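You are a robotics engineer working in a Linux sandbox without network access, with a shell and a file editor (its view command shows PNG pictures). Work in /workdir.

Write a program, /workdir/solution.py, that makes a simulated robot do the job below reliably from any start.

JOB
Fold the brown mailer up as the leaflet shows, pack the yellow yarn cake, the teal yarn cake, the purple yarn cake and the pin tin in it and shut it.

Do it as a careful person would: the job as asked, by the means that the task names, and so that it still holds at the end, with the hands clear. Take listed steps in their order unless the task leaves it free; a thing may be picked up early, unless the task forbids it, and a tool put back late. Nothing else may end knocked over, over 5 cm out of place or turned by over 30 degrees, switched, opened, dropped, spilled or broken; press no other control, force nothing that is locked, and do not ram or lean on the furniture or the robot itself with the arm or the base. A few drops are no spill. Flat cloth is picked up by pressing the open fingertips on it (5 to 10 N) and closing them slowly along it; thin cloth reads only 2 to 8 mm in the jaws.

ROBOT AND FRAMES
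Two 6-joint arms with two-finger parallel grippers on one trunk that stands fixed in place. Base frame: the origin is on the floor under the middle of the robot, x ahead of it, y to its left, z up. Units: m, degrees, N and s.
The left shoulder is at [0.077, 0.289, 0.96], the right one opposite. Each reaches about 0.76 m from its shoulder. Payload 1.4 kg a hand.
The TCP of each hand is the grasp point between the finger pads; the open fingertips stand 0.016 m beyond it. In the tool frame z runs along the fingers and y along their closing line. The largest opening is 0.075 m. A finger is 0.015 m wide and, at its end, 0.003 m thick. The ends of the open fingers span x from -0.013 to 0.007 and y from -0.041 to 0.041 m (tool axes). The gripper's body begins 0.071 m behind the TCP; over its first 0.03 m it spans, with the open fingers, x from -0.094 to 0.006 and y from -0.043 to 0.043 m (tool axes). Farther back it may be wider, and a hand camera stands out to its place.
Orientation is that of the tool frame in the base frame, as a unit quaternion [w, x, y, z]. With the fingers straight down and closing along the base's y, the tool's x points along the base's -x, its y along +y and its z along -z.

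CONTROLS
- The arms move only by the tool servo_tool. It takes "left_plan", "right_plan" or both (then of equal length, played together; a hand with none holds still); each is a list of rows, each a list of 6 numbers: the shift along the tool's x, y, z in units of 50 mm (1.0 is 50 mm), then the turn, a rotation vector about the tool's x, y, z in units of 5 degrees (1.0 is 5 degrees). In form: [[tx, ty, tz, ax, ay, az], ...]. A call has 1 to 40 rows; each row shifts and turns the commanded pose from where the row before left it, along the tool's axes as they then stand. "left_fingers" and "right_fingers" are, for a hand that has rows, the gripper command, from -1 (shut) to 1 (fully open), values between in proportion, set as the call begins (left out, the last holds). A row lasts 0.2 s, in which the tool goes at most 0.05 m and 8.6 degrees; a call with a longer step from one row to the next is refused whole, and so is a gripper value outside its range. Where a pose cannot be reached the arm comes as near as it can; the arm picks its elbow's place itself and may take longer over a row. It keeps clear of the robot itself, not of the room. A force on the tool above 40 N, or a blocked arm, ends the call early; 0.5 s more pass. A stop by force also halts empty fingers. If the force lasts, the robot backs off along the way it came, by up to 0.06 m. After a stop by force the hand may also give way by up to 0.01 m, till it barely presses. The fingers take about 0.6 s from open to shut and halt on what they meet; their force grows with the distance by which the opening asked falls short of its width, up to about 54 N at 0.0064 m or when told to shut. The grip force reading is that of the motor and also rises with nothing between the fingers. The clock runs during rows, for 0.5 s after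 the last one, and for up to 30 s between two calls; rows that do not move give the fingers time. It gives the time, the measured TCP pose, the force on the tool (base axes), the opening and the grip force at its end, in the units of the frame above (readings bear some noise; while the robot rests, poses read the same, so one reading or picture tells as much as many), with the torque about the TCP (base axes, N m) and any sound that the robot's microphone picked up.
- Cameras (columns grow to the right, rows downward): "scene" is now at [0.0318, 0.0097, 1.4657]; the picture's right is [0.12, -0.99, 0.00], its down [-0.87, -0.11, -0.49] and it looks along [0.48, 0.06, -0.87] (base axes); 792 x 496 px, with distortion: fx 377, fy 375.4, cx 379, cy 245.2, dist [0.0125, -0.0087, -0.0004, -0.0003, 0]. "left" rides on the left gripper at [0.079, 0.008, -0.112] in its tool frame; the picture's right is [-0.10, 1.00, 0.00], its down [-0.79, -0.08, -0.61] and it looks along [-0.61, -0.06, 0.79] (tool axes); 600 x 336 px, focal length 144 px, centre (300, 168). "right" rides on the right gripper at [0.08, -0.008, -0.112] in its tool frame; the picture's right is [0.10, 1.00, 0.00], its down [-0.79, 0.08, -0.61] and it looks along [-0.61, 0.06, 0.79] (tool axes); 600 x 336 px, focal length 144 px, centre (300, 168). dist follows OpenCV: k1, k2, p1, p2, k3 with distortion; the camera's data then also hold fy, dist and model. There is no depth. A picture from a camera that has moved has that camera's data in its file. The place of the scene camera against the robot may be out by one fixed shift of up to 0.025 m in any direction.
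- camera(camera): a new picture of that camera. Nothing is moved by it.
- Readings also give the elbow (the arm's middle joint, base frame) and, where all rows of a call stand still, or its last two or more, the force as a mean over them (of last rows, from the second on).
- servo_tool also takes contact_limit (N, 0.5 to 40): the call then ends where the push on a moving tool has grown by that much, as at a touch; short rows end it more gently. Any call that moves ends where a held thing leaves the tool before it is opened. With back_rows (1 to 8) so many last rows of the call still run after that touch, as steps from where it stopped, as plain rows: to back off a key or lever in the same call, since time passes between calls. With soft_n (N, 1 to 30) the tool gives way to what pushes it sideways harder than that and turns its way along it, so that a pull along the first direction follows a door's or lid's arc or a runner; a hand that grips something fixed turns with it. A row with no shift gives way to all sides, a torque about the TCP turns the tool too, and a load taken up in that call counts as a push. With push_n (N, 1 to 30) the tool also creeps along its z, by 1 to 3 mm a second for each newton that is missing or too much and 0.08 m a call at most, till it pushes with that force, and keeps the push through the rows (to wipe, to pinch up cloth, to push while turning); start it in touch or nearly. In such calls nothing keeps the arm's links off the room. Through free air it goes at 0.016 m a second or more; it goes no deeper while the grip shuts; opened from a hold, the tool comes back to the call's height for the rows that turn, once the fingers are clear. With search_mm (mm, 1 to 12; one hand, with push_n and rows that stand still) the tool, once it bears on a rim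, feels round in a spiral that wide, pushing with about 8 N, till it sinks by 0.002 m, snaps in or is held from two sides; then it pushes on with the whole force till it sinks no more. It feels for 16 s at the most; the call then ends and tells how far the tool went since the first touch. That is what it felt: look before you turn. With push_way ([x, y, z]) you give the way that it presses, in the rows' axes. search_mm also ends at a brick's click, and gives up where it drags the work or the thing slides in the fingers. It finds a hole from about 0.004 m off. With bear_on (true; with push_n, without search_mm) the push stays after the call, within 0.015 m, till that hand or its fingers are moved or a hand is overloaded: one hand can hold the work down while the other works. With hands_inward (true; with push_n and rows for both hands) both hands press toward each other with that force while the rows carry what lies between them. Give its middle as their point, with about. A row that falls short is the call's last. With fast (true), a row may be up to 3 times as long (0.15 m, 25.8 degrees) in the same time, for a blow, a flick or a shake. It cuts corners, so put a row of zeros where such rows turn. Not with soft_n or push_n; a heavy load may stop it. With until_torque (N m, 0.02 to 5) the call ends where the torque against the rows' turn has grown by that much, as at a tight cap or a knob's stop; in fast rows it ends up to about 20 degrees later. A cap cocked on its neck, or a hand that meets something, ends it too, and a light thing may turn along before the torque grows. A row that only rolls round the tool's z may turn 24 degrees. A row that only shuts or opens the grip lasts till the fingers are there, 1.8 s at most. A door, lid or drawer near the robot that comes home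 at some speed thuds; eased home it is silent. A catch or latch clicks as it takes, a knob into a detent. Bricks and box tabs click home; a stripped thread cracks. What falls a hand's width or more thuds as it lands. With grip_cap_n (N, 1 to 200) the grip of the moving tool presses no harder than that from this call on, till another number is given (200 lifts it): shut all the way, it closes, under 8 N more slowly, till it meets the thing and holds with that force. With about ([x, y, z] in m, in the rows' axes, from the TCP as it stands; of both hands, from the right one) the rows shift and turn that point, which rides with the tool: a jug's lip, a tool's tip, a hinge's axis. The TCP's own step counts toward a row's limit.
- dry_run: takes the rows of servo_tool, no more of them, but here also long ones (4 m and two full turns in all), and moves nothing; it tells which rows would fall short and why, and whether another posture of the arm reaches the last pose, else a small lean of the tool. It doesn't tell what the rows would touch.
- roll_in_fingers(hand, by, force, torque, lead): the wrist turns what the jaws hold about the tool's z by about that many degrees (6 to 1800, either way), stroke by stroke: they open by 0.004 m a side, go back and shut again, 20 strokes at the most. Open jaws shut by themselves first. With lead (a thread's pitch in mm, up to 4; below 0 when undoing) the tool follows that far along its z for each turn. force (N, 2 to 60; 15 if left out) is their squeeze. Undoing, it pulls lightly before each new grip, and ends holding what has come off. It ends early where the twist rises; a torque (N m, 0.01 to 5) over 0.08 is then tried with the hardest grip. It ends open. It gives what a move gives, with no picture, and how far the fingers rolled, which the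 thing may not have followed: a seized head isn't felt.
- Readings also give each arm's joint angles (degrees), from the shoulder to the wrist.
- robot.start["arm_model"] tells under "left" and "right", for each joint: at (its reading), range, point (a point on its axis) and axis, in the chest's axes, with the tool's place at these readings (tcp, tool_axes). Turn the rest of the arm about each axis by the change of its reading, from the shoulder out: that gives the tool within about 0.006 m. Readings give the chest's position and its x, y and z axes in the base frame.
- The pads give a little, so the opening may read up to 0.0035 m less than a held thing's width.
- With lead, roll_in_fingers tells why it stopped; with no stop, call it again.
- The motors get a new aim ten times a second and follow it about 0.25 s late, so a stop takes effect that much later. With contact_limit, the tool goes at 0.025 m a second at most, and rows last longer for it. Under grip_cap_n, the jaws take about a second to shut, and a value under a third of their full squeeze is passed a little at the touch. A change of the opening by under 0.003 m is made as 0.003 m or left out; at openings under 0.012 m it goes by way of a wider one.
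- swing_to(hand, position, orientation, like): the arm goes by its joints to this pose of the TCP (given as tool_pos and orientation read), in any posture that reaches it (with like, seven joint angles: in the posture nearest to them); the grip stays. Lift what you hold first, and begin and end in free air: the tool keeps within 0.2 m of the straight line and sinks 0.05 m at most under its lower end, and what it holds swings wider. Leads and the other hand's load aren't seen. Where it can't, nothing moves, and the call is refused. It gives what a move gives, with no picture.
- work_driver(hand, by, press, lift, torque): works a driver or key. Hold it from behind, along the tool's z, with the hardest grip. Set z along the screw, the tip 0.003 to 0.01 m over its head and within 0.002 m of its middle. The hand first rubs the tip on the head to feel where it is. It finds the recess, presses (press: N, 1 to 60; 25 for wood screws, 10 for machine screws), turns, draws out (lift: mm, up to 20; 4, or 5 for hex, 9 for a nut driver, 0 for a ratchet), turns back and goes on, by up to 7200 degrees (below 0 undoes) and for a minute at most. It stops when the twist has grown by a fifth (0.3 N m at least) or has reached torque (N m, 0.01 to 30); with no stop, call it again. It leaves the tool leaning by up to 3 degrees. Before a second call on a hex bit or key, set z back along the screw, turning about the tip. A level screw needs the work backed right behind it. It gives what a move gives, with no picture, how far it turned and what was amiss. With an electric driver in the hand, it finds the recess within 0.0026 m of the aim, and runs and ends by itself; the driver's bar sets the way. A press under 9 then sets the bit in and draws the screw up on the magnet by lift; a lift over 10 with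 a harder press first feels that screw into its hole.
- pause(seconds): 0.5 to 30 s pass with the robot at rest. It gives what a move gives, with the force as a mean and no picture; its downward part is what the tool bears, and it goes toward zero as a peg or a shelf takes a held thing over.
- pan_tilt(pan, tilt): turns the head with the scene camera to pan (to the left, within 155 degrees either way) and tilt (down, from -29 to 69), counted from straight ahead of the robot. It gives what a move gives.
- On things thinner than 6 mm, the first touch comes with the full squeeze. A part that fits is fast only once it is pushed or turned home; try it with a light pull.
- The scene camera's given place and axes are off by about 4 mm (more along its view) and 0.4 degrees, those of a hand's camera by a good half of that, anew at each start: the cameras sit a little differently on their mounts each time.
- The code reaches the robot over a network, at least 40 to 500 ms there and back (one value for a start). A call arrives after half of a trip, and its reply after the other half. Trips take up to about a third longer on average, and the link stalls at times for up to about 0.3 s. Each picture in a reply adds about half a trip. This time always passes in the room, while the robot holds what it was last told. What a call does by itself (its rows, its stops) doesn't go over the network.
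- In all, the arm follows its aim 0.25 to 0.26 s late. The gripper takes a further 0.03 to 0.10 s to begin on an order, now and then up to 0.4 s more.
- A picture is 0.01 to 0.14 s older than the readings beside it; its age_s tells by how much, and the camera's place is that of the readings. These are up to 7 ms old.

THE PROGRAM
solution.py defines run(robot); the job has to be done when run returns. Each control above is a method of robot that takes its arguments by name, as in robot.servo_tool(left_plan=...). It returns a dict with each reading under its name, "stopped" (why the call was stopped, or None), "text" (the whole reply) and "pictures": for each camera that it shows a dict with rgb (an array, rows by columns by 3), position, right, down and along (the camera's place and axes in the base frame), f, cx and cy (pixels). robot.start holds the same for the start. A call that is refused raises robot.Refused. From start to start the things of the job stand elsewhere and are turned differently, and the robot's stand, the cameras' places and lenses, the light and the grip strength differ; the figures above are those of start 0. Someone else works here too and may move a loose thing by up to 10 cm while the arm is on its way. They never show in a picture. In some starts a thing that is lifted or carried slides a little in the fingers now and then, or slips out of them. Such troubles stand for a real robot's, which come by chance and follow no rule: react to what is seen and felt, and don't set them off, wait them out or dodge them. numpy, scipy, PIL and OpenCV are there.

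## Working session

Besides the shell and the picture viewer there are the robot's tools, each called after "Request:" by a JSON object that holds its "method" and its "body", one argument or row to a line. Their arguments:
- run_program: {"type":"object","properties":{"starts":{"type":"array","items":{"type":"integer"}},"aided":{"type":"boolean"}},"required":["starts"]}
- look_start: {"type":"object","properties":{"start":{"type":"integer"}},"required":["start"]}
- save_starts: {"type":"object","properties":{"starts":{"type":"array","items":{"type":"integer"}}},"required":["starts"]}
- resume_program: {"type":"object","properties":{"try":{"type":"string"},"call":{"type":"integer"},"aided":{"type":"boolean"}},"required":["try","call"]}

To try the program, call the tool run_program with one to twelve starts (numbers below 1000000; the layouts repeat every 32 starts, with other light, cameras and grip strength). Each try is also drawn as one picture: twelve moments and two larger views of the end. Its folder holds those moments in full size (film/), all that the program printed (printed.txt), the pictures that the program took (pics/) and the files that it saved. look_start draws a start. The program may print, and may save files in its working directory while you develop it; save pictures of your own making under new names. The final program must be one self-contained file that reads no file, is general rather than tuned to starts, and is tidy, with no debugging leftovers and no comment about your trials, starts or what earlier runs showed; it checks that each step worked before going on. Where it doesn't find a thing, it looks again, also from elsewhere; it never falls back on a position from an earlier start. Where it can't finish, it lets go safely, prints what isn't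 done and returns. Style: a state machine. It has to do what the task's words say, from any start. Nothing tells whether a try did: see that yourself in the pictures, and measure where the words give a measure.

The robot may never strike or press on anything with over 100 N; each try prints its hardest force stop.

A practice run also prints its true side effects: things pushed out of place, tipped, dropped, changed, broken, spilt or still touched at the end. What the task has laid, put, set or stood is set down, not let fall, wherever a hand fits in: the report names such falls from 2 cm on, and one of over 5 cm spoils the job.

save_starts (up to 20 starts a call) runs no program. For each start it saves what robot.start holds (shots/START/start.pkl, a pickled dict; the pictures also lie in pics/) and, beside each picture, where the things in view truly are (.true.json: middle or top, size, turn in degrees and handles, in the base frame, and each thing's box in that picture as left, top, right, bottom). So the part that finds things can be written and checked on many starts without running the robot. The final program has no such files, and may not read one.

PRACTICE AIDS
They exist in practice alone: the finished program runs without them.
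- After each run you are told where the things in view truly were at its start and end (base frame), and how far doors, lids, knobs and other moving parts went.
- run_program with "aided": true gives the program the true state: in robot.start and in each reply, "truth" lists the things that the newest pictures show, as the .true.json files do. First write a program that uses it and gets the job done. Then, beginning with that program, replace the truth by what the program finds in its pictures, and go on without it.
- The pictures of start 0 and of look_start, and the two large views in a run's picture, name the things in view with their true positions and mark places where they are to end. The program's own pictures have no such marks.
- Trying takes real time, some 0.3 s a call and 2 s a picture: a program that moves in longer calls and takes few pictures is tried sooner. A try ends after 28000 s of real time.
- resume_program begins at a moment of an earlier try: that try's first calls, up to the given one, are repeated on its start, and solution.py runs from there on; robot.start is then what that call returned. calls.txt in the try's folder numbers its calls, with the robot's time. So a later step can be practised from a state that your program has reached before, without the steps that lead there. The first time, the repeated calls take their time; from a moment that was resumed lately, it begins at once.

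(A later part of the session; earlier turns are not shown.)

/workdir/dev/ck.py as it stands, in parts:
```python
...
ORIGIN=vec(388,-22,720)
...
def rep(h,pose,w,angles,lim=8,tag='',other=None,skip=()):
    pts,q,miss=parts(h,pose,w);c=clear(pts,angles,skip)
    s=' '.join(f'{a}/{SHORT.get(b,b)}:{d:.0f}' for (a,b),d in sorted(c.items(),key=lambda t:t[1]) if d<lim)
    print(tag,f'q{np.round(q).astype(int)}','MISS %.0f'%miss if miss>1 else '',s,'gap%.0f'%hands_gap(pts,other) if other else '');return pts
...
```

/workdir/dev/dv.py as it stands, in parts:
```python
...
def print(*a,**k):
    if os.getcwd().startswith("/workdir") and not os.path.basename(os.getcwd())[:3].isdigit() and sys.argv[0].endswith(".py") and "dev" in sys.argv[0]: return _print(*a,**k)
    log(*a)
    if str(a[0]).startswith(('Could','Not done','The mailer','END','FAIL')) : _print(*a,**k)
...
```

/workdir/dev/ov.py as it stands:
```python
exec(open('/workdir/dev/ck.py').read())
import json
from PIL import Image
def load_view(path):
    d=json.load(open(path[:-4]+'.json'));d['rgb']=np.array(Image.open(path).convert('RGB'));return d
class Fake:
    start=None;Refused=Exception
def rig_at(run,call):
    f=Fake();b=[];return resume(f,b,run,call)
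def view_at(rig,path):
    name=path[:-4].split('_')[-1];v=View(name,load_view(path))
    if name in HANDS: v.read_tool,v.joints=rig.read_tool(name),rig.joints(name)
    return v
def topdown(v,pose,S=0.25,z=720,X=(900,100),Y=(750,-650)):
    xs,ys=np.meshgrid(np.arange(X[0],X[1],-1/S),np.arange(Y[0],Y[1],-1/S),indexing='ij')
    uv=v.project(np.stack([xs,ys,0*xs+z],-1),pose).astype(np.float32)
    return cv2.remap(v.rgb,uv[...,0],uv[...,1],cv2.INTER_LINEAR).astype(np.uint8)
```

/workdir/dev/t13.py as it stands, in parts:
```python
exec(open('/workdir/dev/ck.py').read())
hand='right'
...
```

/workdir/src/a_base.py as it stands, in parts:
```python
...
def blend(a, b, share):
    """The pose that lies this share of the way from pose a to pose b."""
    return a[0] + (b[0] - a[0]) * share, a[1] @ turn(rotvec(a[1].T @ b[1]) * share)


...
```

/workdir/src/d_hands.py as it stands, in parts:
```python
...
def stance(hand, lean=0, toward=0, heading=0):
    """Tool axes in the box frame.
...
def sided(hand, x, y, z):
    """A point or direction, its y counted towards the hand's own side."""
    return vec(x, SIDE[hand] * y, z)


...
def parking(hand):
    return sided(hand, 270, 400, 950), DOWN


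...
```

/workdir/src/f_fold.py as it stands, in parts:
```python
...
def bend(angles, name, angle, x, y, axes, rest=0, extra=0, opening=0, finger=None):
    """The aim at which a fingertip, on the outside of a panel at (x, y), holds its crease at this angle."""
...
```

Request:
{"method": "run_program", "body": {
  "starts": [65,66,70],
  "aided": true
}}

```text
start 65: the program ran to its end; ended at 793 s after 338 calls; force stops 0; side effects: none; picture: runs/103_start65/film.png
truly, at the start (base frame, m): brown mailer middle [0.445, -0.104, 0.721], turned -93.0 degrees; yellow yarn cake middle [0.574, -0.278, 0.734], turned 69.0 degrees; brown mailer inside top [0.449, -0.104, 0.723], turned -93.0 degrees; teal yarn cake middle [0.453, -0.391, 0.734], turned -65.0 degrees; purple yarn cake middle [0.545, 0.325, 0.734], turned -56.0 degrees; pin tin middle [0.321, 0.168, 0.73], turned 12.0 degrees; brown mailer left front ear middle [0.373, 0.019, 0.721], turned to -0.0 degrees (shut 90.0, open 0.0); brown mailer left inner wall middle [0.456, 0.08, 0.721], turned to 0.0 degrees (shut 90.0, open 0.0); brown mailer left wall top middle [0.454, 0.051, 0.721], turned to 0.0 degrees (shut 90.0, open 0.0); brown mailer left outer wall middle [0.452, 0.021, 0.721], turned to -0.0 degrees (shut 90.0, open 0.0); brown mailer front wall middle [0.365, -0.1, 0.721], turned to 0.0 degrees (shut 90.0, open 0.0); brown mailer left back ear middle [0.531, 0.01, 0.721], turned to 0.0 degrees (shut 90.0, open 0.0); brown mailer back wall middle [0.526, -0.109, 0.721], turned to -0.0 degrees (shut 90.0, open 0.0); brown mailer left lid wing middle [0.611, -0.007, 0.721], turned to 0.0 degrees (shut 90.0, open 0.0); brown mailer right front ear middle [0.36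, -0.218, 0.721], turned to -0.0 degrees (shut 90.0, open 0.0); brown mailer right inner wall middle [0.435, -0.288, 0.721], turned to 0.0 degrees (shut 90.0, open 0.0)
truly, at the end (base frame, m): brown mailer middle [0.388, -0.009, 0.739], turned -90.0 degrees; yellow yarn cake middle [0.541, -0.366, 0.734], turned 70.0 degrees; brown mailer inside top [0.393, -0.009, 0.739], turned -90.0 degrees; teal yarn cake middle [0.453, -0.391, 0.734], turned -65.0 degrees; purple yarn cake middle [0.545, 0.325, 0.734], turned -56.0 degrees; pin tin middle [0.389, 0.35, 0.73], turned 12.0 degrees; brown mailer right inner wall middle [0.39, -0.192, 0.746], turned to 13.5 degrees (shut 90.0, open 0.0); brown mailer left inner wall middle [0.392, 0.174, 0.747], turned to 18.9 degrees (shut 90.0, open 0.0); brown mailer right wall top middle [0.388, -0.164, 0.739], turned to 0.3 degrees (shut 90.0, open 0.0); brown mailer left wall top middle [0.389, 0.146, 0.739], turned to 0.7 degrees (shut 90.0, open 0.0); brown mailer right front ear middle [0.359, -0.103, 0.782], turned to 92.3 degrees (shut 90.0, open 0.0); brown mailer right outer wall middle [0.388, -0.134, 0.739], turned to 0.7 degrees (shut 90.0, open 0.0); brown mailer left front ear middle [0.36, 0.086, 0.782], turned to 91.0 degrees (shut 90.0, open 0.0); brown mailer left outer wall middle [0.389, 0.116, 0.739], turned to 0.2 degrees (shut 90.0, open 0.0); brown mailer right back ear middle [0.464, -0.108, 0.745], turned to 80.3 degrees (shut 90.0, open 0.0); brown mailer left back ear middle [0.465, 0.109, 0.722], turned to -0.3 degrees (shut 90.0, open 0.0)
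truly, parts that move: brown mailer left front ear turns from 90 (shut) to 0 (open) degrees: -0 at the start, -19.1 to 152.8 on the way, 91 at the end; brown mailer left inner wall turns from 90 (shut) to 0 (open) degrees: 0 at the start, 0 to 45.3 on the way, 18.9 at the end; brown mailer left wall top turns from 90 (shut) to 0 (open) degrees: 0 at the start, -0.1 to 3.2 on the way, 0.7 at the end; brown mailer left outer wall turns from 90 (shut) to 0 (open) degrees: -0 at the start, -0.1 to 0.8 on the way, 0.2 at the end; brown mailer front wall turns from 90 (shut) to 0 (open) degrees: 0 at the start, 0 to 143.1 on the way, 68.8 at the end; brown mailer left back ear turns from 90 (shut) to 0 (open) degrees: 0 at the start, -1.6 to 0.1 on the way, -0.3 at the end; brown mailer back wall turns from 90 (shut) to 0 (open) degrees: -0 at the start, -0.1 to 137.7 on the way, 18.4 at the end; brown mailer left lid wing turns from 90 (shut) to 0 (open) degrees: 0 at the start, 0 to 0 on the way, 0 at the end
Could not lift the front edge: the front stands at -3 degrees only
Could not lift the front edge: the front stands at 9 degrees only
Could not lift the right edge: the right inner stands at 6 degrees only
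Could not fold the left ears in: the left back ear stands at 2 degrees only
Could not fold the left ears in: the left back ear stands at 5 degrees only
Could not fold the left ears in: the right hand did not get hold of the card
Could not fold the left ears in: the right hand did not get hold of the card
Not done: fold the left ears in; raise the left wall; raise the right wall; roll the right wall over; roll the left wall over; pack the first thing; pack the second thing; pack the third thing; pack the fourth thing; fold the left wing; fold the right wing; fold the tuck flap; tuck the lid in; press the lid shut
END call 338

start 66: the program ran to its end; ended at 368 s after 176 calls; force stops 2, the hardest at 40 N; side effects: none; picture: runs/103_start66/film.png
truly, at the start (base frame, m): brown mailer middle [0.289, -0.013, 0.721], turned -100.0 degrees; yellow yarn cake middle [0.304, -0.301, 0.734], turned -123.0 degrees; brown mailer inside top [0.293, -0.014, 0.723], turned -100.0 degrees; teal yarn cake middle [0.386, -0.252, 0.734], turned -30.0 degrees; purple yarn cake middle [0.269, 0.266, 0.734], turned -45.0 degrees; pin tin middle [0.348, 0.351, 0.73], turned 68.0 degrees; brown mailer left wall top middle [0.316, 0.139, 0.721], turned to 0.0 degrees (shut 90.0, open 0.0); brown mailer left inner wall middle [0.322, 0.168, 0.721], turned to 0.0 degrees (shut 90.0, open 0.0); brown mailer right outer wall middle [0.267, -0.136, 0.721], turned to -0.0 degrees (shut 90.0, open 0.0); brown mailer right wall top middle [0.262, -0.166, 0.721], turned to 0.0 degrees (shut 90.0, open 0.0); brown mailer left outer wall middle [0.311, 0.11, 0.721], turned to -0.0 degrees (shut 90.0, open 0.0); brown mailer right back ear middle [0.346, -0.144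, 0.721], turned to 0.0 degrees (shut 90.0, open 0.0); brown mailer right inner wall middle [0.256, -0.195, 0.721], turned to 0.0 degrees (shut 90.0, open 0.0); brown mailer left front ear middle [0.232, 0.117, 0.721], turned to -0.0 degrees (shut 90.0, open 0.0); brown mailer right front ear middle [0.19, -0.116, 0.721], turned to -0.0 degrees (shut 90.0, open 0.0); brown mailer left back ear middle [0.388, 0.089, 0.721], turned to 0.0 degrees (shut 90.0, open 0.0)
truly, at the end (base frame, m): brown mailer middle [0.381, -0.019, 0.722], turned -91.0 degrees; yellow yarn cake middle [0.257, -0.301, 0.734], turned -93.0 degrees; brown mailer inside top [0.385, -0.019, 0.723], turned -91.0 degrees; teal yarn cake middle [0.42, 0.353, 0.734], turned -31.0 degrees; purple yarn cake middle [0.269, 0.266, 0.734], turned -45.0 degrees; pin tin middle [0.348, 0.351, 0.73], turned 68.0 degrees; brown mailer right inner wall middle [0.376, -0.203, 0.722], turned to -0.0 degrees (shut 90.0, open 0.0); brown mailer right wall top middle [0.377, -0.174, 0.722], turned to 0.0 degrees (shut 90.0, open 0.0); brown mailer right front ear middle [0.301, -0.136, 0.731], turned to 0.0 degrees (shut 90.0, open 0.0); brown mailer left inner wall middle [0.385, 0.165, 0.722], turned to 0.1 degrees (shut 90.0, open 0.0); brown mailer right outer wall middle [0.378, -0.144, 0.722], turned to 0.1 degrees (shut 90.0, open 0.0); leaflet middle [0.61, 0.446, 0.853], turned -83.0 degrees; brown mailer left wall top middle [0.384, 0.135, 0.722], turned to -0.1 degrees (shut 90.0, open 0.0); brown mailer left front ear middle [0.306, 0.101, 0.731], turned to 0.0 degrees (shut 90.0, open 0.0); brown mailer left outer wall middle [0.384, 0.106, 0.722], turned to 0.5 degrees (shut 90.0, open 0.0); brown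 mailer right back ear middle [0.457, -0.14, 0.722], turned to 0.1 degrees (shut 90.0, open 0.0)
truly, parts that move: brown mailer left wall top turns from 90 (shut) to 0 (open) degrees: 0 at the start, -0.1 to 0 on the way, -0.1 at the end; brown mailer left inner wall turns from 90 (shut) to 0 (open) degrees: 0 at the start, 0 to 0.1 on the way, 0.1 at the end; brown mailer right outer wall turns from 90 (shut) to 0 (open) degrees: -0 at the start, -0 to 0.1 on the way, 0.1 at the end; brown mailer right wall top turns from 90 (shut) to 0 (open) degrees: 0 at the start, 0 to 0.1 on the way, 0 at the end; brown mailer left outer wall turns from 90 (shut) to 0 (open) degrees: -0 at the start, -0 to 0.6 on the way, 0.5 at the end; brown mailer right back ear turns from 90 (shut) to 0 (open) degrees: 0 at the start, 0 to 0.1 on the way, 0.1 at the end; brown mailer right inner wall turns from 90 (shut) to 0 (open) degrees: 0 at the start, 0 to 0 on the way, -0 at the end; brown mailer left front ear turns from 90 (shut) to 0 (open) degrees: -0 at the start, -0 to -0 on the way, 0 at the end
Could not lift the front edge: the front stands at -1 degrees only
Could not lift the front edge: the front stands at 14 degrees only
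Could not lift the front edge: stopped in row 4 (left hand): the force on the tool passed its limit at 40 N (the readings are from after the stop); the commanded pose is now the measured one
Could not lift the front edge: stopped in row 9 (right hand): the force on the tool passed its limit at 40 N (the readings are from after the stop); the commanded pose is now the measured one
Not done: lift the front edge; lift the lid's edge; lift the right edge; lift the left edge; raise the back wall; raise the front wall; crease the front wall; fold the right ears in; fold the left ears in; raise the left wall; raise the right wall; roll the right wall over; roll the left wall over; pack the first thing; pack the second thing; pack the third thing; pack the fourth thing; fold the left wing; fold the right wing; fold the tuck flap; tuck the lid in; press the lid shut
END call 176

start 70: the program ran to its end; ended at 970 s after 407 calls; force stops 0; side effects: none; picture: runs/103_start70/film.png
truly, at the start (base frame, m): brown mailer middle [0.435, -0.224, 0.721], turned 5.0 degrees; yellow yarn cake middle [0.339, -0.413, 0.734], turned -60.0 degrees; brown mailer inside top [0.435, -0.22, 0.723], turned 5.0 degrees; teal yarn cake middle [0.552, -0.436, 0.734], turned -26.0 degrees; purple yarn cake middle [0.324, 0.18, 0.734], turned 131.0 degrees; pin tin middle [0.458, 0.139, 0.73], turned 139.0 degrees; brown mailer left front ear middle [0.324, -0.313, 0.721], turned to -0.0 degrees (shut 90.0, open 0.0); brown mailer front wall middle [0.442, -0.304, 0.721], turned to 0.0 degrees (shut 90.0, open 0.0); brown mailer left outer wall middle [0.311, -0.235, 0.721], turned to -0.0 degrees (shut 90.0, open 0.0); brown mailer left wall top middle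 [0.281, -0.238, 0.721], turned to 0.0 degrees (shut 90.0, open 0.0); brown mailer left inner wall middle [0.252, -0.24, 0.721], turned to 0.0 degrees (shut 90.0, open 0.0); brown mailer left lid wing middle [0.316, -0.073, 0.721], turned to 0.0 degrees (shut 90.0, open 0.0); brown mailer tuck flap middle [0.415, 0.01, 0.721], turned to -0.0 degrees (shut 90.0, open 0.0); brown mailer left back ear middle [0.311, -0.156, 0.721], turned to 0.0 degrees (shut 90.0, open 0.0); brown mailer lid middle [0.422, -0.065, 0.721], turned to -0.0 degrees (shut 90.0, open 0.0); brown mailer right front ear middle [0.56, -0.293, 0.721], turned to -0.0 degrees (shut 90.0, open 0.0)
truly, at the end (base frame, m): brown mailer middle [0.409, -0.019, 0.722], turned -90.0 degrees; yellow yarn cake middle [0.339, -0.413, 0.734], turned -60.0 degrees; brown mailer inside top [0.413, -0.019, 0.723], turned -90.0 degrees; teal yarn cake middle [0.552, -0.436, 0.734], turned -26.0 degrees; purple yarn cake middle [0.275, 0.185, 0.734], turned 116.0 degrees; pin tin middle [0.406, 0.346, 0.73], turned 139.0 degrees; brown mailer right inner wall middle [0.408, -0.202, 0.731], turned to 20.8 degrees (shut 90.0, open 0.0); brown mailer left inner wall middle [0.409, 0.163, 0.73], turned to 19.6 degrees (shut 90.0, open 0.0); brown mailer right wall top middle [0.408, -0.174, 0.722], turned to -0.2 degrees (shut 90.0, open 0.0); brown mailer right front ear middle [0.376, -0.113, 0.748], turned to 92.2 degrees (shut 90.0, open 0.0); brown mailer left wall top middle [0.409, 0.135, 0.722], turned to -0.1 degrees (shut 90.0, open 0.0); brown mailer right outer wall middle [0.408, -0.144, 0.722], turned to 0.3 degrees (shut 90.0, open 0.0); brown mailer left front ear middle [0.376, 0.073, 0.748],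 turned to 96.0 degrees (shut 90.0, open 0.0); brown mailer left outer wall middle [0.409, 0.106, 0.722], turned to 0.1 degrees (shut 90.0, open 0.0); brown mailer right back ear middle [0.472, -0.117, 0.754], turned to 84.4 degrees (shut 90.0, open 0.0); brown mailer left back ear middle [0.485, 0.099, 0.734], turned to -1.5 degrees (shut 90.0, open 0.0)
truly, parts that move: brown mailer left front ear turns from 90 (shut) to 0 (open) degrees: -0 at the start, -23.6 to 160.7 on the way, 96 at the end; brown mailer front wall turns from 90 (shut) to 0 (open) degrees: 0 at the start, 0 to 144.7 on the way, 85.3 at the end; brown mailer left outer wall turns from 90 (shut) to 0 (open) degrees: -0 at the start, -0.1 to 0.5 on the way, 0.1 at the end; brown mailer left wall top turns from 90 (shut) to 0 (open) degrees: 0 at the start, -0.1 to 1.6 on the way, -0.1 at the end; brown mailer left inner wall turns from 90 (shut) to 0 (open) degrees: 0 at the start, -0.1 to 45.2 on the way, 19.6 at the end; brown mailer left lid wing turns from 90 (shut) to 0 (open) degrees: 0 at the start, 0 to 1.1 on the way, 1.1 at the end; brown mailer tuck flap turns from 90 (shut) to 0 (open) degrees: -0 at the start, -0.1 to 0.1 on the way, 0.1 at the end; brown mailer left back ear turns from 90 (shut) to 0 (open) degrees: 0 at the start, -2.6 to 0.2 on the way, -1.5 at the end
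Could not lift the front edge: the front stands at 6 degrees only
Could not lift the front edge: the front stands at 22 degrees only
Could not fold the left ears in: the left back ear stands at 10 degrees only
Could not fold the left ears in: the left back ear stands at 3 degrees only
Could not fold the left ears in: the left back ear stands at -5 degrees only
Could not fold the left ears in: the left back ear stands at -8 degrees only
Not done: fold the left ears in; raise the left wall; raise the right wall; roll the right wall over; roll the left wall over; pack the first thing; pack the second thing; pack the third thing; pack the fourth thing; fold the left wing; fold the right wing; fold the tuck flap; tuck the lid in; press the lid shut
END call 407
```

```bash
cd /workdir; ls -l --time-style=full-iso runs/103_*/log.txt runs/103_*/film.png; for s in 65 66 70; do echo == $s; cut -c1-190 runs/103_start$s/log.txt; done
```

```text
-rw-r--r-- 1 agent agent 1493794 1970-01-01 00:00:00.000000000 +0000 runs/103_start65/film.png
-rw-r--r-- 1 agent agent    4190 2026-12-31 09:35:09.773972259 +0000 runs/103_start65/log.txt
-rw-r--r-- 1 agent agent 1418511 1970-01-01 00:00:00.000000000 +0000 runs/103_start66/film.png
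-rw-r--r-- 1 agent agent    2996 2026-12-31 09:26:33.750705236 +0000 runs/103_start66/log.txt
-rw-r--r-- 1 agent agent 1461994 1970-01-01 00:00:00.000000000 +0000 runs/103_start70/film.png
-rw-r--r-- 1 agent agent    5085 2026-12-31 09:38:44.537305971 +0000 runs/103_start70/log.txt
== 65
[0] t0 >> find the blank
[5] t5 >> gauge the arms
  [6] box[ 445. -104.   -3.] e[12.8  9.2 -0.4]
  [33] box[ 445. -104.   -3.] e[ 1.6  0.  -0.3]
  [34] box[ 445. -104.   -3.] e[ 1.6 -0.  -0.3]
  [41] took yellow yarn cake right w41.3 at [ 581.5 -271.9] e [10.5  3.1]
  [47] box[ 445. -104.   -3.] e[ 1.7  0.  -0.3]
  [52] took pin tin left w41.3 at [321.8 168.3] e [0.8 0.3]
  [58] box[ 445. -104.   -3.] e[ 1.6 -0.  -0.3]
  [58] slide [ 446.6 -104.    -3.3] [390. -20.   0.]
  [67] box[396. -33.  -1.] e[ 1.9  0.  -0.5]
  [67] slide [397.9 -33.   -1.5] [390. -20.   0.]
  [76] box[390. -20.   0.] e[ 1.7  0.3 -0.3]
[76] t140 >> gauge the arms at the work place
  [77] box[390. -20.   0.] e[ 1.8  0.2 -0.3]
  [104] box[390. -20.   0.] e[ 1.1  0.2 -0.3]
  [105] box[390. -20.   0.] e[ 1.   0.1 -0.3]
[106] t193 >> lift the front edge
  [118] box[386. -19.  -1.] e[ 1.1 -0.6  0.4] front:?/-3
Could not lift the front edge: the front stands at -3 degrees only
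  [119] box[386. -19.  -1.] e[ 1.1 -0.6  0.4] Lfe:0/3
[119] t219 >> lift the front edge
  [132] box[386. -19.  -1.] e[ 1.7 -0.1  0. ] front:?/9
Could not lift the front edge: the front stands at 9 degrees only
  [133] box[386. -19.  -1.] e[ 1.7 -0.   0. ]
[133] t249 >> lift the front edge
  [146] box[388. -19.  -1.] e[ 1.7 -0.2  0.1] front:?/23
  [147] box[388. -19.  -1.] e[ 1.6 -0.   0.1]
[147] t276 >> lift the lid's edge
  [160] box[385. -22.  -2.] e[ 1.6 -0.  -0.5] Rw:?/15
  [161] box[385. -22.  -2.] e[ 1.5 -0.1 -0.5]
[161] t305 >> lift the right edge
  [171] box[385. -25.  -2.] e[ 1.6  0.  -0.2] Ri:-0/6 Rfe:0/3
Could not lift the right edge: the right inner stands at 6 degrees only
  [172] box[385. -25.  -2.] e[ 1.6 -0.  -0.2]
[172] t328 >> lift the right edge
  [182] box[386. -27.  -2.] e[1.3 0.4 0.1] Ri:14/13
  [183] box[386. -27.  -2.] e[1.3 0.2 0.1]
[183] t352 >> lift the left edge
  [194] box[386. -29.  -1.] e[ 1.7 -0.3 -0.6] Li:19/16
  [195] box[386. -29.  -1.] e[ 1.8 -0.3 -0.6]
[195] t377 >> raise the back wall
  [211] box[387. -29.  -1.] e[ 0.3  0.1 -0.2] Rw:15/17 back:?/77
  [212] box[387. -29.  -1.] e[ 0.6  0.1 -0.1]
[212] t438 >> raise the front wall
  [221] box[388. -27.  -1.] e[ 1.1 -0.4  0.2] front:?/56 back:?/73
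  [222] box[388. -27.  -1.] e[ 1.1 -0.4  0.2]
[222] t467 >> crease the front wall
  [235] box[394. -28.   2.] e[-2.5 -0.7  0.5] Lfe:-7/-5 Rfe:-7/-1 front:?/75 Lo:?/8
  [236] box[394. -28.   2.] e[-2.3 -0.8  0.5]
[236] t512 >> fold the right ears in
  [244] box[392. -27.   3.] e[-3.1 -1.3  0.1] front:87/87 back:73/70 Lo:0/4 Rr:?/3 Ri:?/15
  [260] box[392. -27.   3.] e[-2.3 -0.8  0.5] Rr:0/-1 Ri:14/13 Rfe:92/90 Rbe:81/83 front:?/75
  [261] box[392. -27.   3.] e[-2.3 -1.1  0.6] Lfe:-7/-2
[261] t583 >> fold the left ears in
  [267] box[391. -27.   3.] e[-2.6 -0.9  0.3] front:86/87 back:70/67 Ro:0/4 Lbe:?/-4 Lw:?/-3
  [283] box[392. -30.   3.] e[-2.1 -0.   0.9] Lo:0/8 Lfe:88/90 Ro:0/1 front:?/76 back:?/48 lid:?/-7 Lbe:?/2 Lw:?/-0
Could not fold the left ears in: the left back ear stands at 2 degrees only
  [284] box[392. -30.   3.] e[-1.7 -0.3  0.9]
[284] t653 >> fold the left ears in
  [291] box[392. -30.   3.] e[-0.8 -0.7  1.1] front:86/87 back:38/51 Lo:0/4 Rbe:80/79
  [307] box[392. -32.   3.] e[10.  -8.4 -0.1] front:81/76 Lo:0/-4 Lfe:91/90 Ro:0/-5 Rbe:80/85 back:?/79 lid:?/6 tuck:?/6 Lw:?/-4
Could not fold the left ears in: the left back ear stands at 5 degrees only
  [308] box[392. -32.   3.] e[10.3 -9.4  0.4]
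  [308] tow [402.3 -41.4   3.4] [390. -20.   0.]
  [320] box[387. -11.  -1.] e[11.5 -8.3  1. ] Lbe:-0/6 tuck:?/4 Rw:?/14
[320] t751 >> fold the left ears in
Could not fold the left ears in: the right hand did not get hold of the card
  [329] box[388. -11.  -1.] e[10.7 -4.7  2.4] Lo:0/0 Ro:1/6 Rbe:80/82 Lw:?/-1
[329] t771 >> fold the left ears in
Could not fold the left ears in: the right hand did not get hold of the card
Not done: fold the left ears in; raise the left wall; raise the right wall; roll the right wall over; roll the left wall over; pack the first thing; pack the second thing; pack the third thi
END call 338
== 66
[0] t0 >> find the blank
[5] t6 >> gauge the arms
  [6] box[289. -13. -10.] e[12.9  9.6 -0.4]
  [33] box[289. -13. -10.] e[14.2  0.5 -0.3]
  [34] box[289. -13. -10.] e[14.2  0.5 -0.3]
  [41] took teal yarn cake right w40.9 at [ 398.7 -252.1] e [12.7 -0.1]
  [47] box[289. -13. -10.] e[14.2  0.5 -0.3]
  [53] took teal yarn cake left w40.9 at [401.2  18.8] e [13.2 -3.2]
  [59] box[289. -13. -10.] e[14.2  0.6 -0.3]
  [63] took yellow yarn cake right w40.9 at [ 315.9 -300.7] e [11.9  0.3]
  [69] box[289. -13. -10.] e[14.2  0.6 -0.3]
  [69] slide [303.2 -12.4 -10.3] [390. -20.   0.]
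  [78] box[366. -20.  -2.] e[14.3  0.6  0.4]
  [78] slide [380.3 -19.4  -1.6] [390. -20.   0.]
  [87] box[373. -21.   0.] e[13.5  0.9 -0.1]
[87] t181 >> gauge the arms at the work place
  [88] box[373. -21.   0.] e[13.5  0.8 -0.1]
  [115] box[373. -21.   0.] e[13.2  0.7 -0.1]
  [116] box[373. -21.   0.] e[13.2  0.7 -0.1]
[117] t238 >> lift the front edge
  [130] box[367. -20.  -1.] e[13.3  0.5  0.3]
Could not lift the front edge: the front stands at -1 degrees only
  [131] box[367. -20.  -1.] e[13.3  0.5  0.3] Rfe:0/3
[131] t269 >> lift the front edge
  [144] box[366. -19.  -1.] e[13.9  0.   0.1] front:?/14
Could not lift the front edge: the front stands at 14 degrees only
  [145] box[366. -19.  -1.] e[13.9  0.   0.1]
  [145] slide [379.9 -19.   -0.9] [390. -20.   0.]
   ![151] stopped in row 4 (left hand): the force on the tool passed its limit at 40 N (the readings are from after the stop); the commanded pose is now the measured one ['stopped in row 4 (
Could not lift the front edge: stopped in row 4 (left hand): the force on the tool passed its limit at 40 N (the readings are from after the stop); the commanded pose is now the measured one
  [162] box[378. -21.  -1.] e[13.7  0.1  0.2]
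[162] t337 >> lift the front edge
   ![171] stopped in row 9 (right hand): the force on the tool passed its limit at 40 N (the readings are from after the stop); the commanded pose is now the measured one ['stopped in row 9 
Could not lift the front edge: stopped in row 9 (right hand): the force on the tool passed its limit at 40 N (the readings are from after the stop); the commanded pose is now the measured on
Not done: lift the front edge; lift the lid's edge; lift the right edge; lift the left edge; raise the back wall; raise the front wall; crease the front wall; fold the right ears in; fold th
END call 176
== 70
[0] t0 >> find the blank
[5] t6 >> gauge the arms
  [6] box[ 435. -224.   95.] e[-2.  15.  -0.1]
  [33] box[ 435. -224.   95.] e[-10.6   0.9   0. ]
  [34] box[ 435. -224.   95.] e[-10.6   0.9   0. ]
  [39] took pin tin left w41.4 at [449.4 141.1] e [-8.6  1.1]
  [45] box[ 435. -224.   95.] e[-10.6   0.9   0. ]
  [49] took purple yarn cake left w40.7 at [318.2 177.1] e [-5.8 -2.9]
  [55] box[ 435. -224.   95.] e[-10.6   0.9   0. ]
  [55] slide [ 424.4 -223.1   95. ] [ 398.8 -158.1   23.8]
  [62] box[ 426. -219.   79.] e[-10.9   1.    0.5]
  [62] slide [ 415.1 -218.    79.5] [ 397.7 -135.3   19.9]
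  [70] box[ 403. -181.   46.] e[-11.1   0.9   0.2]
  [70] slide [ 391.9 -180.1   46.2] [ 378.6 -137.7   23.1]
  [79] box[ 391. -145.   27.] e[-10.9   0.8   0.3]
  [79] slide [ 380.1 -144.2   27.3] [ 377.8 -135.7   20.5]
  [88] box[ 391. -137.   21.] e[-10.9   1.    0.3]
  [88] slide [ 380.1 -136.    21.3] [390. -75.   0.]
  [97] box[ 400. -104.   10.] e[-11.5   1.7  -0.2]
  [97] slide [ 388.5 -102.3    9.8] [390. -75.   0.]
  [106] box[401. -81.   3.] e[-11.1   1.4  -0.2]
[106] t214 >> gauge the arms at the work place
  [107] box[401. -81.   3.] e[-11.1   1.4  -0.2]
  [134] box[401. -81.   3.] e[-11.3   1.8  -0.2]
  [135] box[401. -81.   3.] e[-11.3   1.8  -0.2]
[136] t265 >> lift the front edge
  [149] box[399. -80.   2.] e[-11.    1.5   0.5] front:10/6
Could not lift the front edge: the front stands at 6 degrees only
  [150] box[399. -80.   2.] e[-11.1   1.4   0.5] Rfe:0/3
[150] t292 >> lift the front edge
  [163] box[405. -79.   3.] e[-12.    1.3  -0.3] front:25/22
Could not lift the front edge: the front stands at 22 degrees only
  [164] box[405. -79.   3.] e[-12.    1.3  -0.3]
[164] t319 >> lift the front edge
  [177] box[409. -78.   2.] e[-11.4   1.2   0.5] front:35/33
  [178] box[409. -78.   2.] e[-11.4   1.1   0.5]
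[178] t346 >> lift the lid's edge
  [191] box[409. -79.   2.] e[-11.4   1.9   0.4] Rw:?/12
  [192] box[409. -79.   2.] e[-11.4   1.9   0.4]
[192] t373 >> lift the right edge
  [205] box[409. -73.   2.] e[-11.1   1.    0. ] Ri:21/16
  [206] box[409. -73.   2.] e[-11.2   1.    0. ]
[206] t398 >> lift the left edge
  [218] box[409. -74.   2.] e[-12.1   1.5   0.2] Li:20/17
  [219] box[409. -74.   2.] e[-12.1   1.6   0.2]
[219] t424 >> raise the back wall
  [235] box[408. -74.   2.] e[-11.5   1.6  -0.1] lid:-1/3 Rw:16/16 back:?/76
  [236] box[408. -74.   2.] e[-11.5   1.6  -0.1]
  [236] slide [396.5 -72.4   1.9] [390. -20.   0.]
  [245] box[407. -29.   1.] e[-11.9   1.7  -0. ] back:?/73
[245] t505 >> raise the front wall
  [254] box[404. -31.   1.] e[-11.    1.1  -0.1] front:?/56
  [255] box[404. -31.   1.] e[-11.1   1.1  -0.1]
[255] t532 >> crease the front wall
  [268] box[413. -30.   5.] e[-12.9   0.6   0.4] Lfe:-10/-7 Rfe:-10/-4 front:?/76 back:?/70 tuck:?/-3 Lo:?/3 Lbe:?/-3
  [269] box[413. -30.   5.] e[-12.8   0.5   0.5]
  [269] tow [400.2 -29.5   5.5] [390. -20.   0.]
  [281] box[401. -22.   0.] e[-13.6   1.4  -0.1]
[281] t603 >> fold the right ears in
  [289] box[399. -22.   1.] e[-13.5   1.1  -0.2] front:87/86 back:72/70 Lbe:-1/0 Rr:?/3 Ri:?/19
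  [305] box[399. -23.   0.] e[-14.1   1.5   0.8] Lfe:-10/-3 Rfe:92/90 Rbe:85/85 front:?/76
  [306] box[399. -23.   0.] e[-14.    1.6   0.7] Lbe:?/-3
[306] t672 >> fold the left ears in
  [312] box[399. -23.   0.] e[-13.4   1.4   0.5] front:87/86 back:70/66 Lfe:-10/-7 Rw:16/12 tuck:?/-0 Lw:?/-3
  [328] box[404. -23.   0.] e[-12.2   1.3   0. ] Lo:0/1 Lfe:93/90 front:?/76 back:?/48 lid:?/-5 Lbe:?/10 Lw:?/0
Could not fold the left ears in: the left back ear stands at 10 degrees only
  [329] box[404. -23.   0.] e[-12.3   1.4  -0. ]
[329] t742 >> fold the left ears in
  [334] box[406. -23.   0.] e[-13.2   2.3  -0.8] front:87/87 back:46/53 lid:0/-12 Ro:0/6 Rbe:84/82 tuck:?/-6
  [350] box[408. -24.  -1.] e[-12.2   1.    0.7] Lfe:95/90 Ro:0/0 front:?/75 back:?/48 lid:?/-5 tuck:?/-0 Lbe:?/3
Could not fold the left ears in: the left back ear stands at 3 degrees only
  [351] box[408. -24.  -1.] e[-12.1   1.1   0.8]
[351] t809 >> fold the left ears in
  [356] box[411. -24.   0.] e[-12.4   1.7  -0.6] front:86/87 back:43/50 Lbe:?/1
  [372] box[417. -25.  -1.] e[-12.1   1.4   0.2] front:?/76 back:?/58 Lbe:?/-5
Could not fold the left ears in: the left back ear stands at -5 degrees only
  [373] box[417. -25.  -1.] e[-12.    1.5   0.2]
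  [373] tow [405.  -23.5  -0.8] [390. -20.   0.]
  [386] box[400. -21.   0.] e[-12.7   1.2   0.4] Lo:0/4 back:?/47 lid:?/-9
[386] t903 >> fold the left ears in
  [391] box[404. -20.   0.] e[-11.6   1.1  -0.1] front:86/87 back:35/57 Lo:0/1
  [407] box[409. -19.   0.] e[-12.9   0.9   0.3] Rbe:84/86 front:?/76 back:?/60 lid:?/-6
Could not fold the left ears in: the left back ear stands at -8 degrees only
Not done: fold the left ears in; raise the left wall; raise the right wall; roll the right wall over; roll the left wall over; pack the first thing; pack the second thing; pack the third thi
END call 407
```

```bash
cd /workdir; cat dev/t8.py dev/ck.py; python3 dev/t8.py 103 244 256 65;python3 dev/t8.py 103 267 279 65; python3 dev/t8.py 103 312 324 70
```

```text
exec(open('/workdir/dev/ov.py').read())
run=int(sys.argv[1]);a,b=int(sys.argv[2]),int(sys.argv[3])
S=pickle.load(open(glob.glob(f'runs/{run:03d}_*/states.pkl')[0] if len(sys.argv)<5 else f'runs/{run:03d}_start{sys.argv[4]}/states.pkl','rb'))
for c in range(a,b+1):
    if c not in S: continue
    r=rig_at(run if len(sys.argv)<5 else f'{run:03d}_start{sys.argv[4]}',c);o,F=r.belief.box()
    print(c,*[f"{h[0]}{F.T@(r.tip(h)[0]-o)} miss{F.T@r.miss(h) if r.goal[h] else ''} F{F.T@r.push[h][:3]} w{r.width(h):.1f}" for h in HANDS if r.tip(h)[0][2]<935])
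# clearance checker (dev only)
exec(open('/workdir/dev/dv.py').read())
def _t(z): return np.interp(z,[-76,-36,0],[27,10,3])
def _xs(z): return np.interp(z,[-69,-51,0],[-94,-50,-7])
def finger_pts(w):
    P=[]
    for z in np.r_[0:-70:-4]:
        xs=np.linspace(6,_xs(z),max(3,int((6-_xs(z))/6)))
        for s in(1,-1):
            for x in xs:
                P+= [(x,s*w/2,z),(x,s*(w/2+_t(z)),z)]
    return np.array(P)
def box_pts(lo,hi,st=10):
    g=[np.linspace(a,b,max(2,int((b-a)/st)+1)) for a,b in zip(lo,hi)]
    P=np.stack(np.meshgrid(*g),-1).reshape(-1,3)
    return P[((P==np.array(lo))|(P==np.array(hi))).any(1)]
BODY=box_pts((-94,-47,-111),(7,47,-71))
_a=np.linspace(0,2*np.pi,16,endpoint=False)
BODY=np.r_[BODY,[(-44+34*np.cos(a),34*np.sin(a),z) for a in _a for z in (-120,-135,-150,-165)]]
def cam_pts(h):
    s=SIDE[h];return np.r_[box_pts((74,s*8-14,-153),(102,s*8+14,-125),7),[(x,0,-139-(88-x)*.15) for x in range(0,80,6)]]
_sph=np.array([unit(v) for v in np.random.RandomState(0).randn(60,3)])
FIELD={}
for n,(p,c,a,o) in PANELS.items():
    m=np.ones((900,900),np.uint8);cv2.fillPoly(m,[np.round((o+450)*8).astype(np.int32)],0,shift=3)
    FIELD[n]=cv2.distanceTransform(m,cv2.DIST_L2,5)
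ORIGIN=vec(388,-22,720)
def parts(h,pose,w,origin=None):
    origin=ORIGIN if origin is None else origin
    p,R=pose;q,miss=solve_arm(h,(p+origin,R))
    pl=chain(h,q)[2]-origin
    f=finger_pts(w)
    out={'tip':f[f[:,2]>-13]@R.T+p,'fing':f[f[:,2]<=-13]@R.T+p,'body':BODY@R.T+p,'cam':cam_pts(h)@R.T+p,
         'wrist':np.concatenate([pl[j]+r*_sph for j,r in((3,42),(4,42),(5,34))]),
         'arm':np.concatenate([pl[2]+(pl[3]-pl[2])*k+35*_sph for k in(0,.2,.4,.6,.8)])}
    return out,q,miss
def clear(pts,angles,skip=()):
    res={}
    fr=panel_frames(angles)
    for part,P in pts.items():
        if part!='tip': res[part,'table']=P[:,2].min()-(0 if part!='fing' else -8)
        for n,(Q,o) in fr.items():
            if n in skip or (part,n) in skip: continue
            L=(P-o)@Q;ij=np.clip(np.round(L[:,:2]+450).astype(int),0,899)
            d=np.hypot(FIELD[n][ij[:,1],ij[:,0]],np.maximum(np.abs(L[:,2]-1.5)-1.5,0))
            res[part,n]=d.min()
        if part in('wrist','body','cam'):
            B=P+ORIGIN;dx=B[:,0]-155;dz=B[:,2]-880;res[part,'plate']=(np.hypot(np.maximum(dx,0),np.maximum(dz,0))+np.minimum(np.maximum(dx,dz),0)).min()-(15 if part=='cam' else 0)-12
    return res
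def hands_gap(a,b):
    from scipy.spatial import cKDTree
    return cKDTree(np.concatenate(list(a.values()))).query(np.concatenate(list(b.values())))[0].min()
def margin(q): return np.minimum(q-JOINT_LOW,JOINT_HIGH-q)
def rep(h,pose,w,angles,lim=8,tag='',other=None,skip=()):
    pts,q,miss=parts(h,pose,w);c=clear(pts,angles,skip)
    s=' '.join(f'{a}/{SHORT.get(b,b)}:{d:.0f}' for (a,b),d in sorted(c.items(),key=lambda t:t[1]) if d<lim)
    print(tag,f'q{np.round(q).astype(int)}','MISS %.0f'%miss if miss>1 else '',s,'gap%.0f'%hands_gap(pts,other) if other else '');return pts
def draw(angles,hands,views=((0,0),(90,0),(0,90)),S=1.3,size=400):
    ims=[]
    for az,el in views:
        V=rx(-90+el)@rz(90-az) ; im=np.full((size,size,3),255,np.uint8)
        def pr(P):
            L=(np.asarray(P)-(20,0,70))@V.T;return np.stack([size/2+S*L[...,0],size/2-S*L[...,1]],-1)
        for n,(Q,o) in panel_frames(angles).items():
            Wp=np.c_[PANELS[n][3],np.full(len(PANELS[n][3]),1.5)]@Q.T+o
            cv2.polylines(im,[np.round(pr(Wp)).astype(np.int32)],True,(30,90,160),1,cv2.LINE_AA)
        for pts,col in zip(hands,((200,0,0),(0,140,0))):
            for k,P in pts.items():
                for u in pr(P): cv2.circle(im,tuple(np.round(u).astype(int)),0,col if k not in('wrist','arm') else (170,170,170),-1)
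        ims.append(im)
    return np.hstack(ims)
def score(h,pose,w,angles,other=None,skip=(),cap=25):
    pts,q,miss=parts(h,pose,w);c=clear(pts,angles,skip)
    v=[d+(5 if a in('tip','fing') else 0) for (a,b),d in c.items()]+[margin(q).min()*1.5-miss*3]
    if other: v.append(hands_gap(pts,other)-4)
    return np.minimum(v,cap)
def search(f,lo,hi,n=150,rounds=5,seed=0,x0=None):
    rs=np.random.RandomState(seed);lo,hi=np.array(lo,float),np.array(hi,float)
    def val(x):
        v=np.concatenate(f(*x));return v.min()-0.02*np.maximum(12-v,0).sum()
    X=lo+(hi-lo)*rs.rand(n,len(lo))
    if x0 is not None: X[0]=x0
    V=np.array([val(x) for x in X])
    for r in range(rounds):
        top=X[np.argsort(-V)[:5]];Y=np.clip(np.repeat(top,n//15,0)+rs.randn(5*(n//15),len(lo))*(hi-lo)*0.1*0.65**r,lo,hi)
        X=np.r_[X,Y];V=np.r_[V,[val(x) for x in Y]]
    for i in np.argsort(-V)[:4]: print(np.round(X[i]),round(V[i],1))
    return X[V.argmax()]
244 l[-53.9  37.7  30.3] miss[1.5 0.3 1.2] F[ 0.  0. -8.] w2.9
245 l[-54.   37.8  30.4] miss[1.6 0.2 1.1] F[ 0.  0. -8.] w2.9 r[  82.1 -123.7   14.9] miss[-3.6  0.4 -3.2] F[0. 0. 0.] w0.0
247 l[-53.9  37.8  30.3] miss[1.5 0.2 1.2] F[ 0.  0. -8.] w2.9 r[ 36.8 -66.6  30.8] miss[-3.6 -2.6 -3.7] F[ 1.   0.9 -0.4] w0.0
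248 l[-53.8  37.7  30.3] miss[1.4 0.3 1.2] F[ 0.  0. -8.] w2.9 r[  34.6 -119.2   27.7] miss[ 0.4  0.7 -2.3] F[0. 0. 0.] w0.0
249 l[-53.9  37.7  30.3] miss[1.5 0.3 1.1] F[ 0.  0. -8.] w2.9 r[  29.7 -134.9   97.4] miss[-3.1  1.7 -4. ] F[0. 0. 0.] w0.0
250 l[-53.7  37.7  30.2] miss[1.3 0.3 1.2] F[ 0.  0. -8.] w2.9 r[ -77.1 -122.2   20.8] miss[ 0.9 -0.2 -2.5] F[0. 0. 0.] w0.0
252 l[-53.5  37.7  30.3] miss[1.1 0.3 1.2] F[ 0.  0. -8.] w2.9 r[-35.8 -65.   22.6] miss[ 9.8 -4.8 -2.6] F[-1.8  1.5 -0.1] w0.0
253 l[-53.4  37.6  30.3] miss[1.  0.4 1.1] F[ 0.  0. -8.] w2.9 r[ -27.7 -116.1   22.9] miss[-0.4 -1.  -4. ] F[0. 0. 0.] w0.0
254 l[-53.4  37.7  30.4] miss[0.9 0.3 1.1] F[ 0.  0. -8.] w2.9 r[ -26.5 -144.3   86.3] miss[-3.5  0.5 -2.7] F[0. 0. 0.] w0.0
255 l[-53.4  37.7  30.4] miss[1.  0.3 1.1] F[ 0.  0. -8.] w2.9
256 l[-51.9  37.4  32. ] miss[-1.5  0.3 -1.6] F[0. 0. 0.] w2.9
267 r[-54.  -40.9  30.5] miss[-0.1  2.3  1. ] F[ 0.  0. -8.] w2.9
268 l[ 93.  131.1  13.9] miss[-14.1  -7.7  -3.3] F[0. 0. 0.] w0.0 r[-54.1 -43.1  30.3] miss[0.  4.5 1.2] F[ 0.  0. -8.] w2.9
270 l[42.8 64.5 32.4] miss[-8.2  4.5 -4.4] F[ 1.  -0.9 -0.4] w0.0 r[-54.3 -43.3  30.4] miss[0.2 4.7 1.1] F[ 0.  0. -8.] w2.9
271 l[ 36.3 118.2  26.3] miss[-0.2  0.2  0.1] F[0. 0. 0.] w0.0 r[-54.4 -43.3  30.4] miss[0.3 4.6 1.1] F[ 0.  0. -8.] w2.9
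272 l[ 30.6 131.3  95.4] miss[-2.8  2.  -1.2] F[0. 0. 0.] w0.0 r[-54.4 -43.2  30.3] miss[0.3 4.5 1.2] F[ 0.  0. -8.] w2.9
273 l[-75.2 123.8  16.2] miss[-1.1 -1.3  2. ] F[0. 0. 0.] w0.0 r[-54.4 -43.1  30.4] miss[0.3 4.5 1.1] F[ 0.  0. -8.] w2.9
275 l[-34.3  67.3  18.5] miss[8.3 2.4 1.7] F[-1.8 -1.5 -0.1] w0.0 r[-54.4 -43.1  30.4] miss[0.3 4.5 1.1] F[ 0.  0. -8.] w2.9
276 l[-28.  116.7  18.6] miss[-0.3  0.4  0.5] F[0. 0. 0.] w0.0 r[-54.5 -43.1  30.4] miss[0.3 4.5 1.1] F[ 0.  0. -8.] w2.9
277 l[-26.3 140.7  85.6] miss[-3.9  3.1 -1.8] F[0. 0. 0.] w0.0 r[-54.5 -43.1  30.4] miss[0.3 4.5 1.1] F[ 0.  0. -8.] w2.9
278 r[-54.4 -43.1  30.4] miss[0.3 4.5 1.1] F[ 0.  0. -8.] w2.9
279 r[-52.1 -42.4  32.9] miss[-2.3 -0.7 -2.6] F[0. 0. 0.] w2.9
312 r[-54.6 -38.7  30. ] miss[-1.4  0.8  1.5] F[ 0.  0. -8.] w2.8
313 l[ 97.  129.5  17.7] miss[-18.   -6.1  -7.5] F[0. 0. 0.] w0.0 r[-54.3 -40.2  30. ] miss[-1.7  2.2  1.5] F[ 0.  0. -8.] w2.9
315 l[44.6 62.8 34.8] miss[-9.5  6.3 -6.4] F[ 1.  -0.9 -0.4] w0.0 r[-54.4 -40.2  30. ] miss[-1.6  2.2  1.5] F[ 0.  0. -8.] w2.9
316 l[ 35.3 118.9  25.9] miss[ 1.3 -0.5  0.7] F[0. 0. 0.] w0.0 r[-54.6 -40.2  30. ] miss[-1.5  2.2  1.4] F[ 0.  0. -8.] w2.9
317 l[ 29.1 133.7  94.3] miss[-0.9 -0.4  0.3] F[0. 0. 0.] w0.0 r[-54.6 -40.2  30. ] miss[-1.5  2.2  1.4] F[ 0.  0. -8.] w2.8
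318 l[-76.5 121.2  18. ] miss[0.1 1.2 0.1] F[0. 0. 0.] w0.0 r[-54.5 -40.2  29.9] miss[-1.5  2.2  1.5] F[ 0.  0. -8.] w2.8
320 l[-37.6  65.9  19.2] miss[11.4  3.9  1.1] F[-1.8 -1.5 -0.1] w0.0 r[-54.6 -40.2  30. ] miss[-1.4  2.2  1.5] F[ 0.  0. -8.] w2.8
321 l[-29.9 115.9  18.2] miss[1.6 1.2 1.1] F[0. 0. 0.] w0.0 r[-54.6 -40.2  30. ] miss[-1.4  2.2  1.5] F[ 0.  0. -8.] w2.8
322 l[-25.6 142.9  85.2] miss[-4.7  0.9 -1.3] F[0. 0. 0.] w0.0 r[-54.6 -40.1  30. ] miss[-1.4  2.1  1.4] F[ 0.  0. -8.] w2.8
323 r[-54.4 -40.4  30. ] miss[-1.6  2.4  1.5] F[ 0.  0. -8.] w2.8
324 r[-49.1 -38.4  32.9] miss[-5.3 -1.9 -2.9] F[0. 0. 0.] w2.8
```

```bash
cd /workdir; cat > dev/t21.py <<'E'
exec(open('/workdir/dev/ck.py').read())
for hand in HANDS:
  for back in (66,73):
    for Y in (129,133):
        ang={'front':87,'back':back,'right wing':15}
        first,last=EAR_STANCES['back']
        aim=lambda angle,height,y: bend(ang,f'{hand} back ear',angle,54+height,SIDE[hand]*y,stance(hand,*first+(last-first)*np.clip(angle/90,0,1)))[:2]
        a0=aim(-26,18,Y);ap=(a0[0]+sided(hand,0,32,38),a0[1]);pk=(parking(hand)[0]-ORIGIN,DOWN)
        print(hand,back,Y,a0[0])
        for t,p in (('pk.7',blend(pk,ap,.7)),('pk.85',blend(pk,ap,.85)),('ap',ap),('mid',blend(ap,a0,.5)),('a0',a0)):
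            rep(hand,p,0,ang,lim=14,tag='   '+t)
E
python3 dev/t21.py; python3 dev/mont.py 103 3 2.5 250,130,520,330 scene:0:0 2>/dev/null; ls runs/103_start65/film
```

```text
left 66 129 [ 79.  123.4  10.1]
   pk.7 q[  0  27 109  40  74  59]   
   pk.85 q[  5  32 109  30  73  76]   
   ap q[ 10  38 108  20  73  95]   
   mid q[ 12  42 108  16  73  97]  tip/Lbe:1 fing/Lbe:6 
   a0 q[ 14  45 107  12  74  99]  fing/Lbe:0 tip/Lbe:6 body/Lw:10 fing/Lw:12 
left 66 133 [ 80.6 127.    9.4]
   pk.7 q[  0  27 109  40  74  58]   
   pk.85 q[  4  33 109  30  73  76]   
   ap q[  9  39 108  20  73  94]   
   mid q[ 11  42 108  16  73  97]  tip/Lbe:3 fing/Lbe:7 
   a0 q[ 14  45 107  13  74  99]  fing/Lbe:0 tip/Lbe:7 body/Lw:13 
left 73 129 [ 78.  123.2  13. ]
   pk.7 q[  0  26 109  40  74  59]   
   pk.85 q[  5  32 109  30  73  76]   
   ap q[ 10  38 108  20  73  95]   
   mid q[ 12  41 108  16  73  97]  tip/Lbe:4 fing/Lbe:8 
   a0 q[ 14  45 107  13  74  99]  fing/Lbe:0 tip/Lbe:7 body/Lw:11 fing/Lw:14 
left 73 133 [ 79.7 126.8  12.5]
   pk.7 q[  0  26 109  41  74  58]   
   pk.85 q[  4  32 109  31  73  76]   
   ap q[  9  38 108  20  73  94]   
   mid q[ 11  41 108  16  73  97]  tip/Lbe:6 fing/Lbe:9 
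   a0 q[ 14  45 107  13  74  99]  fing/Lbe:0 tip/Lbe:9 
right 66 129 [  79.  -123.4   10.1]
   pk.7 q[ -5  27 108  42  74  54]   
   pk.85 q[ -1  32 109  32  72  70]   
   ap q[  3  38 109  21  71  88]   
   mid q[  6  41 109  17  72  91]  tip/Rbe:1 fing/Rbe:6 
   a0 q[  8  44 109  13  72  93]  fing/Rbe:0 tip/Rbe:6 body/Rw:13 
right 66 133 [  80.6 -127.     9.4]
   pk.7 q[ -5  27 108  42  74  53]   
   pk.85 q[ -1  33 108  32  72  70]   
   ap q[  3  38 108  22  71  88]   
   mid q[  5  41 109  18  72  90]  tip/Rbe:3 fing/Rbe:7 
   a0 q[  7  45 109  14  72  92]  fing/Rbe:0 tip/Rbe:7 
right 73 129 [  78.  -123.2   13. ]
   pk.7 q[ -5  27 108  42  74  54]   
   pk.85 q[ -1  32 109  32  72  70]   
   ap q[  3  37 109  22  71  88]   
   mid q[  6  40 109  18  72  91]  tip/Rbe:4 fing/Rbe:8 
   a0 q[  8  44 109  14  72  93]  fing/Rbe:0 tip/Rbe:7 
right 73 133 [  79.7 -126.8   12.5]
   pk.7 q[ -5  27 108  42  74  53]   
   pk.85 q[ -1  32 108  33  72  70]   
   ap q[  3  38 108  22  71  88]   
   mid q[  5  41 109  18  72  90]  tip/Rbe:6 fing/Rbe:9 
   a0 q[  7  44 109  14  72  92]  fing/Rbe:0 tip/Rbe:9 
00_0s.png
01_58s.png
02_141s.png
03_220s.png
04_305s.png
05_353s.png
06_463s.png
07_528s.png
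08_597s.png
09_654s.png
10_725s.png
11_793s.png
```

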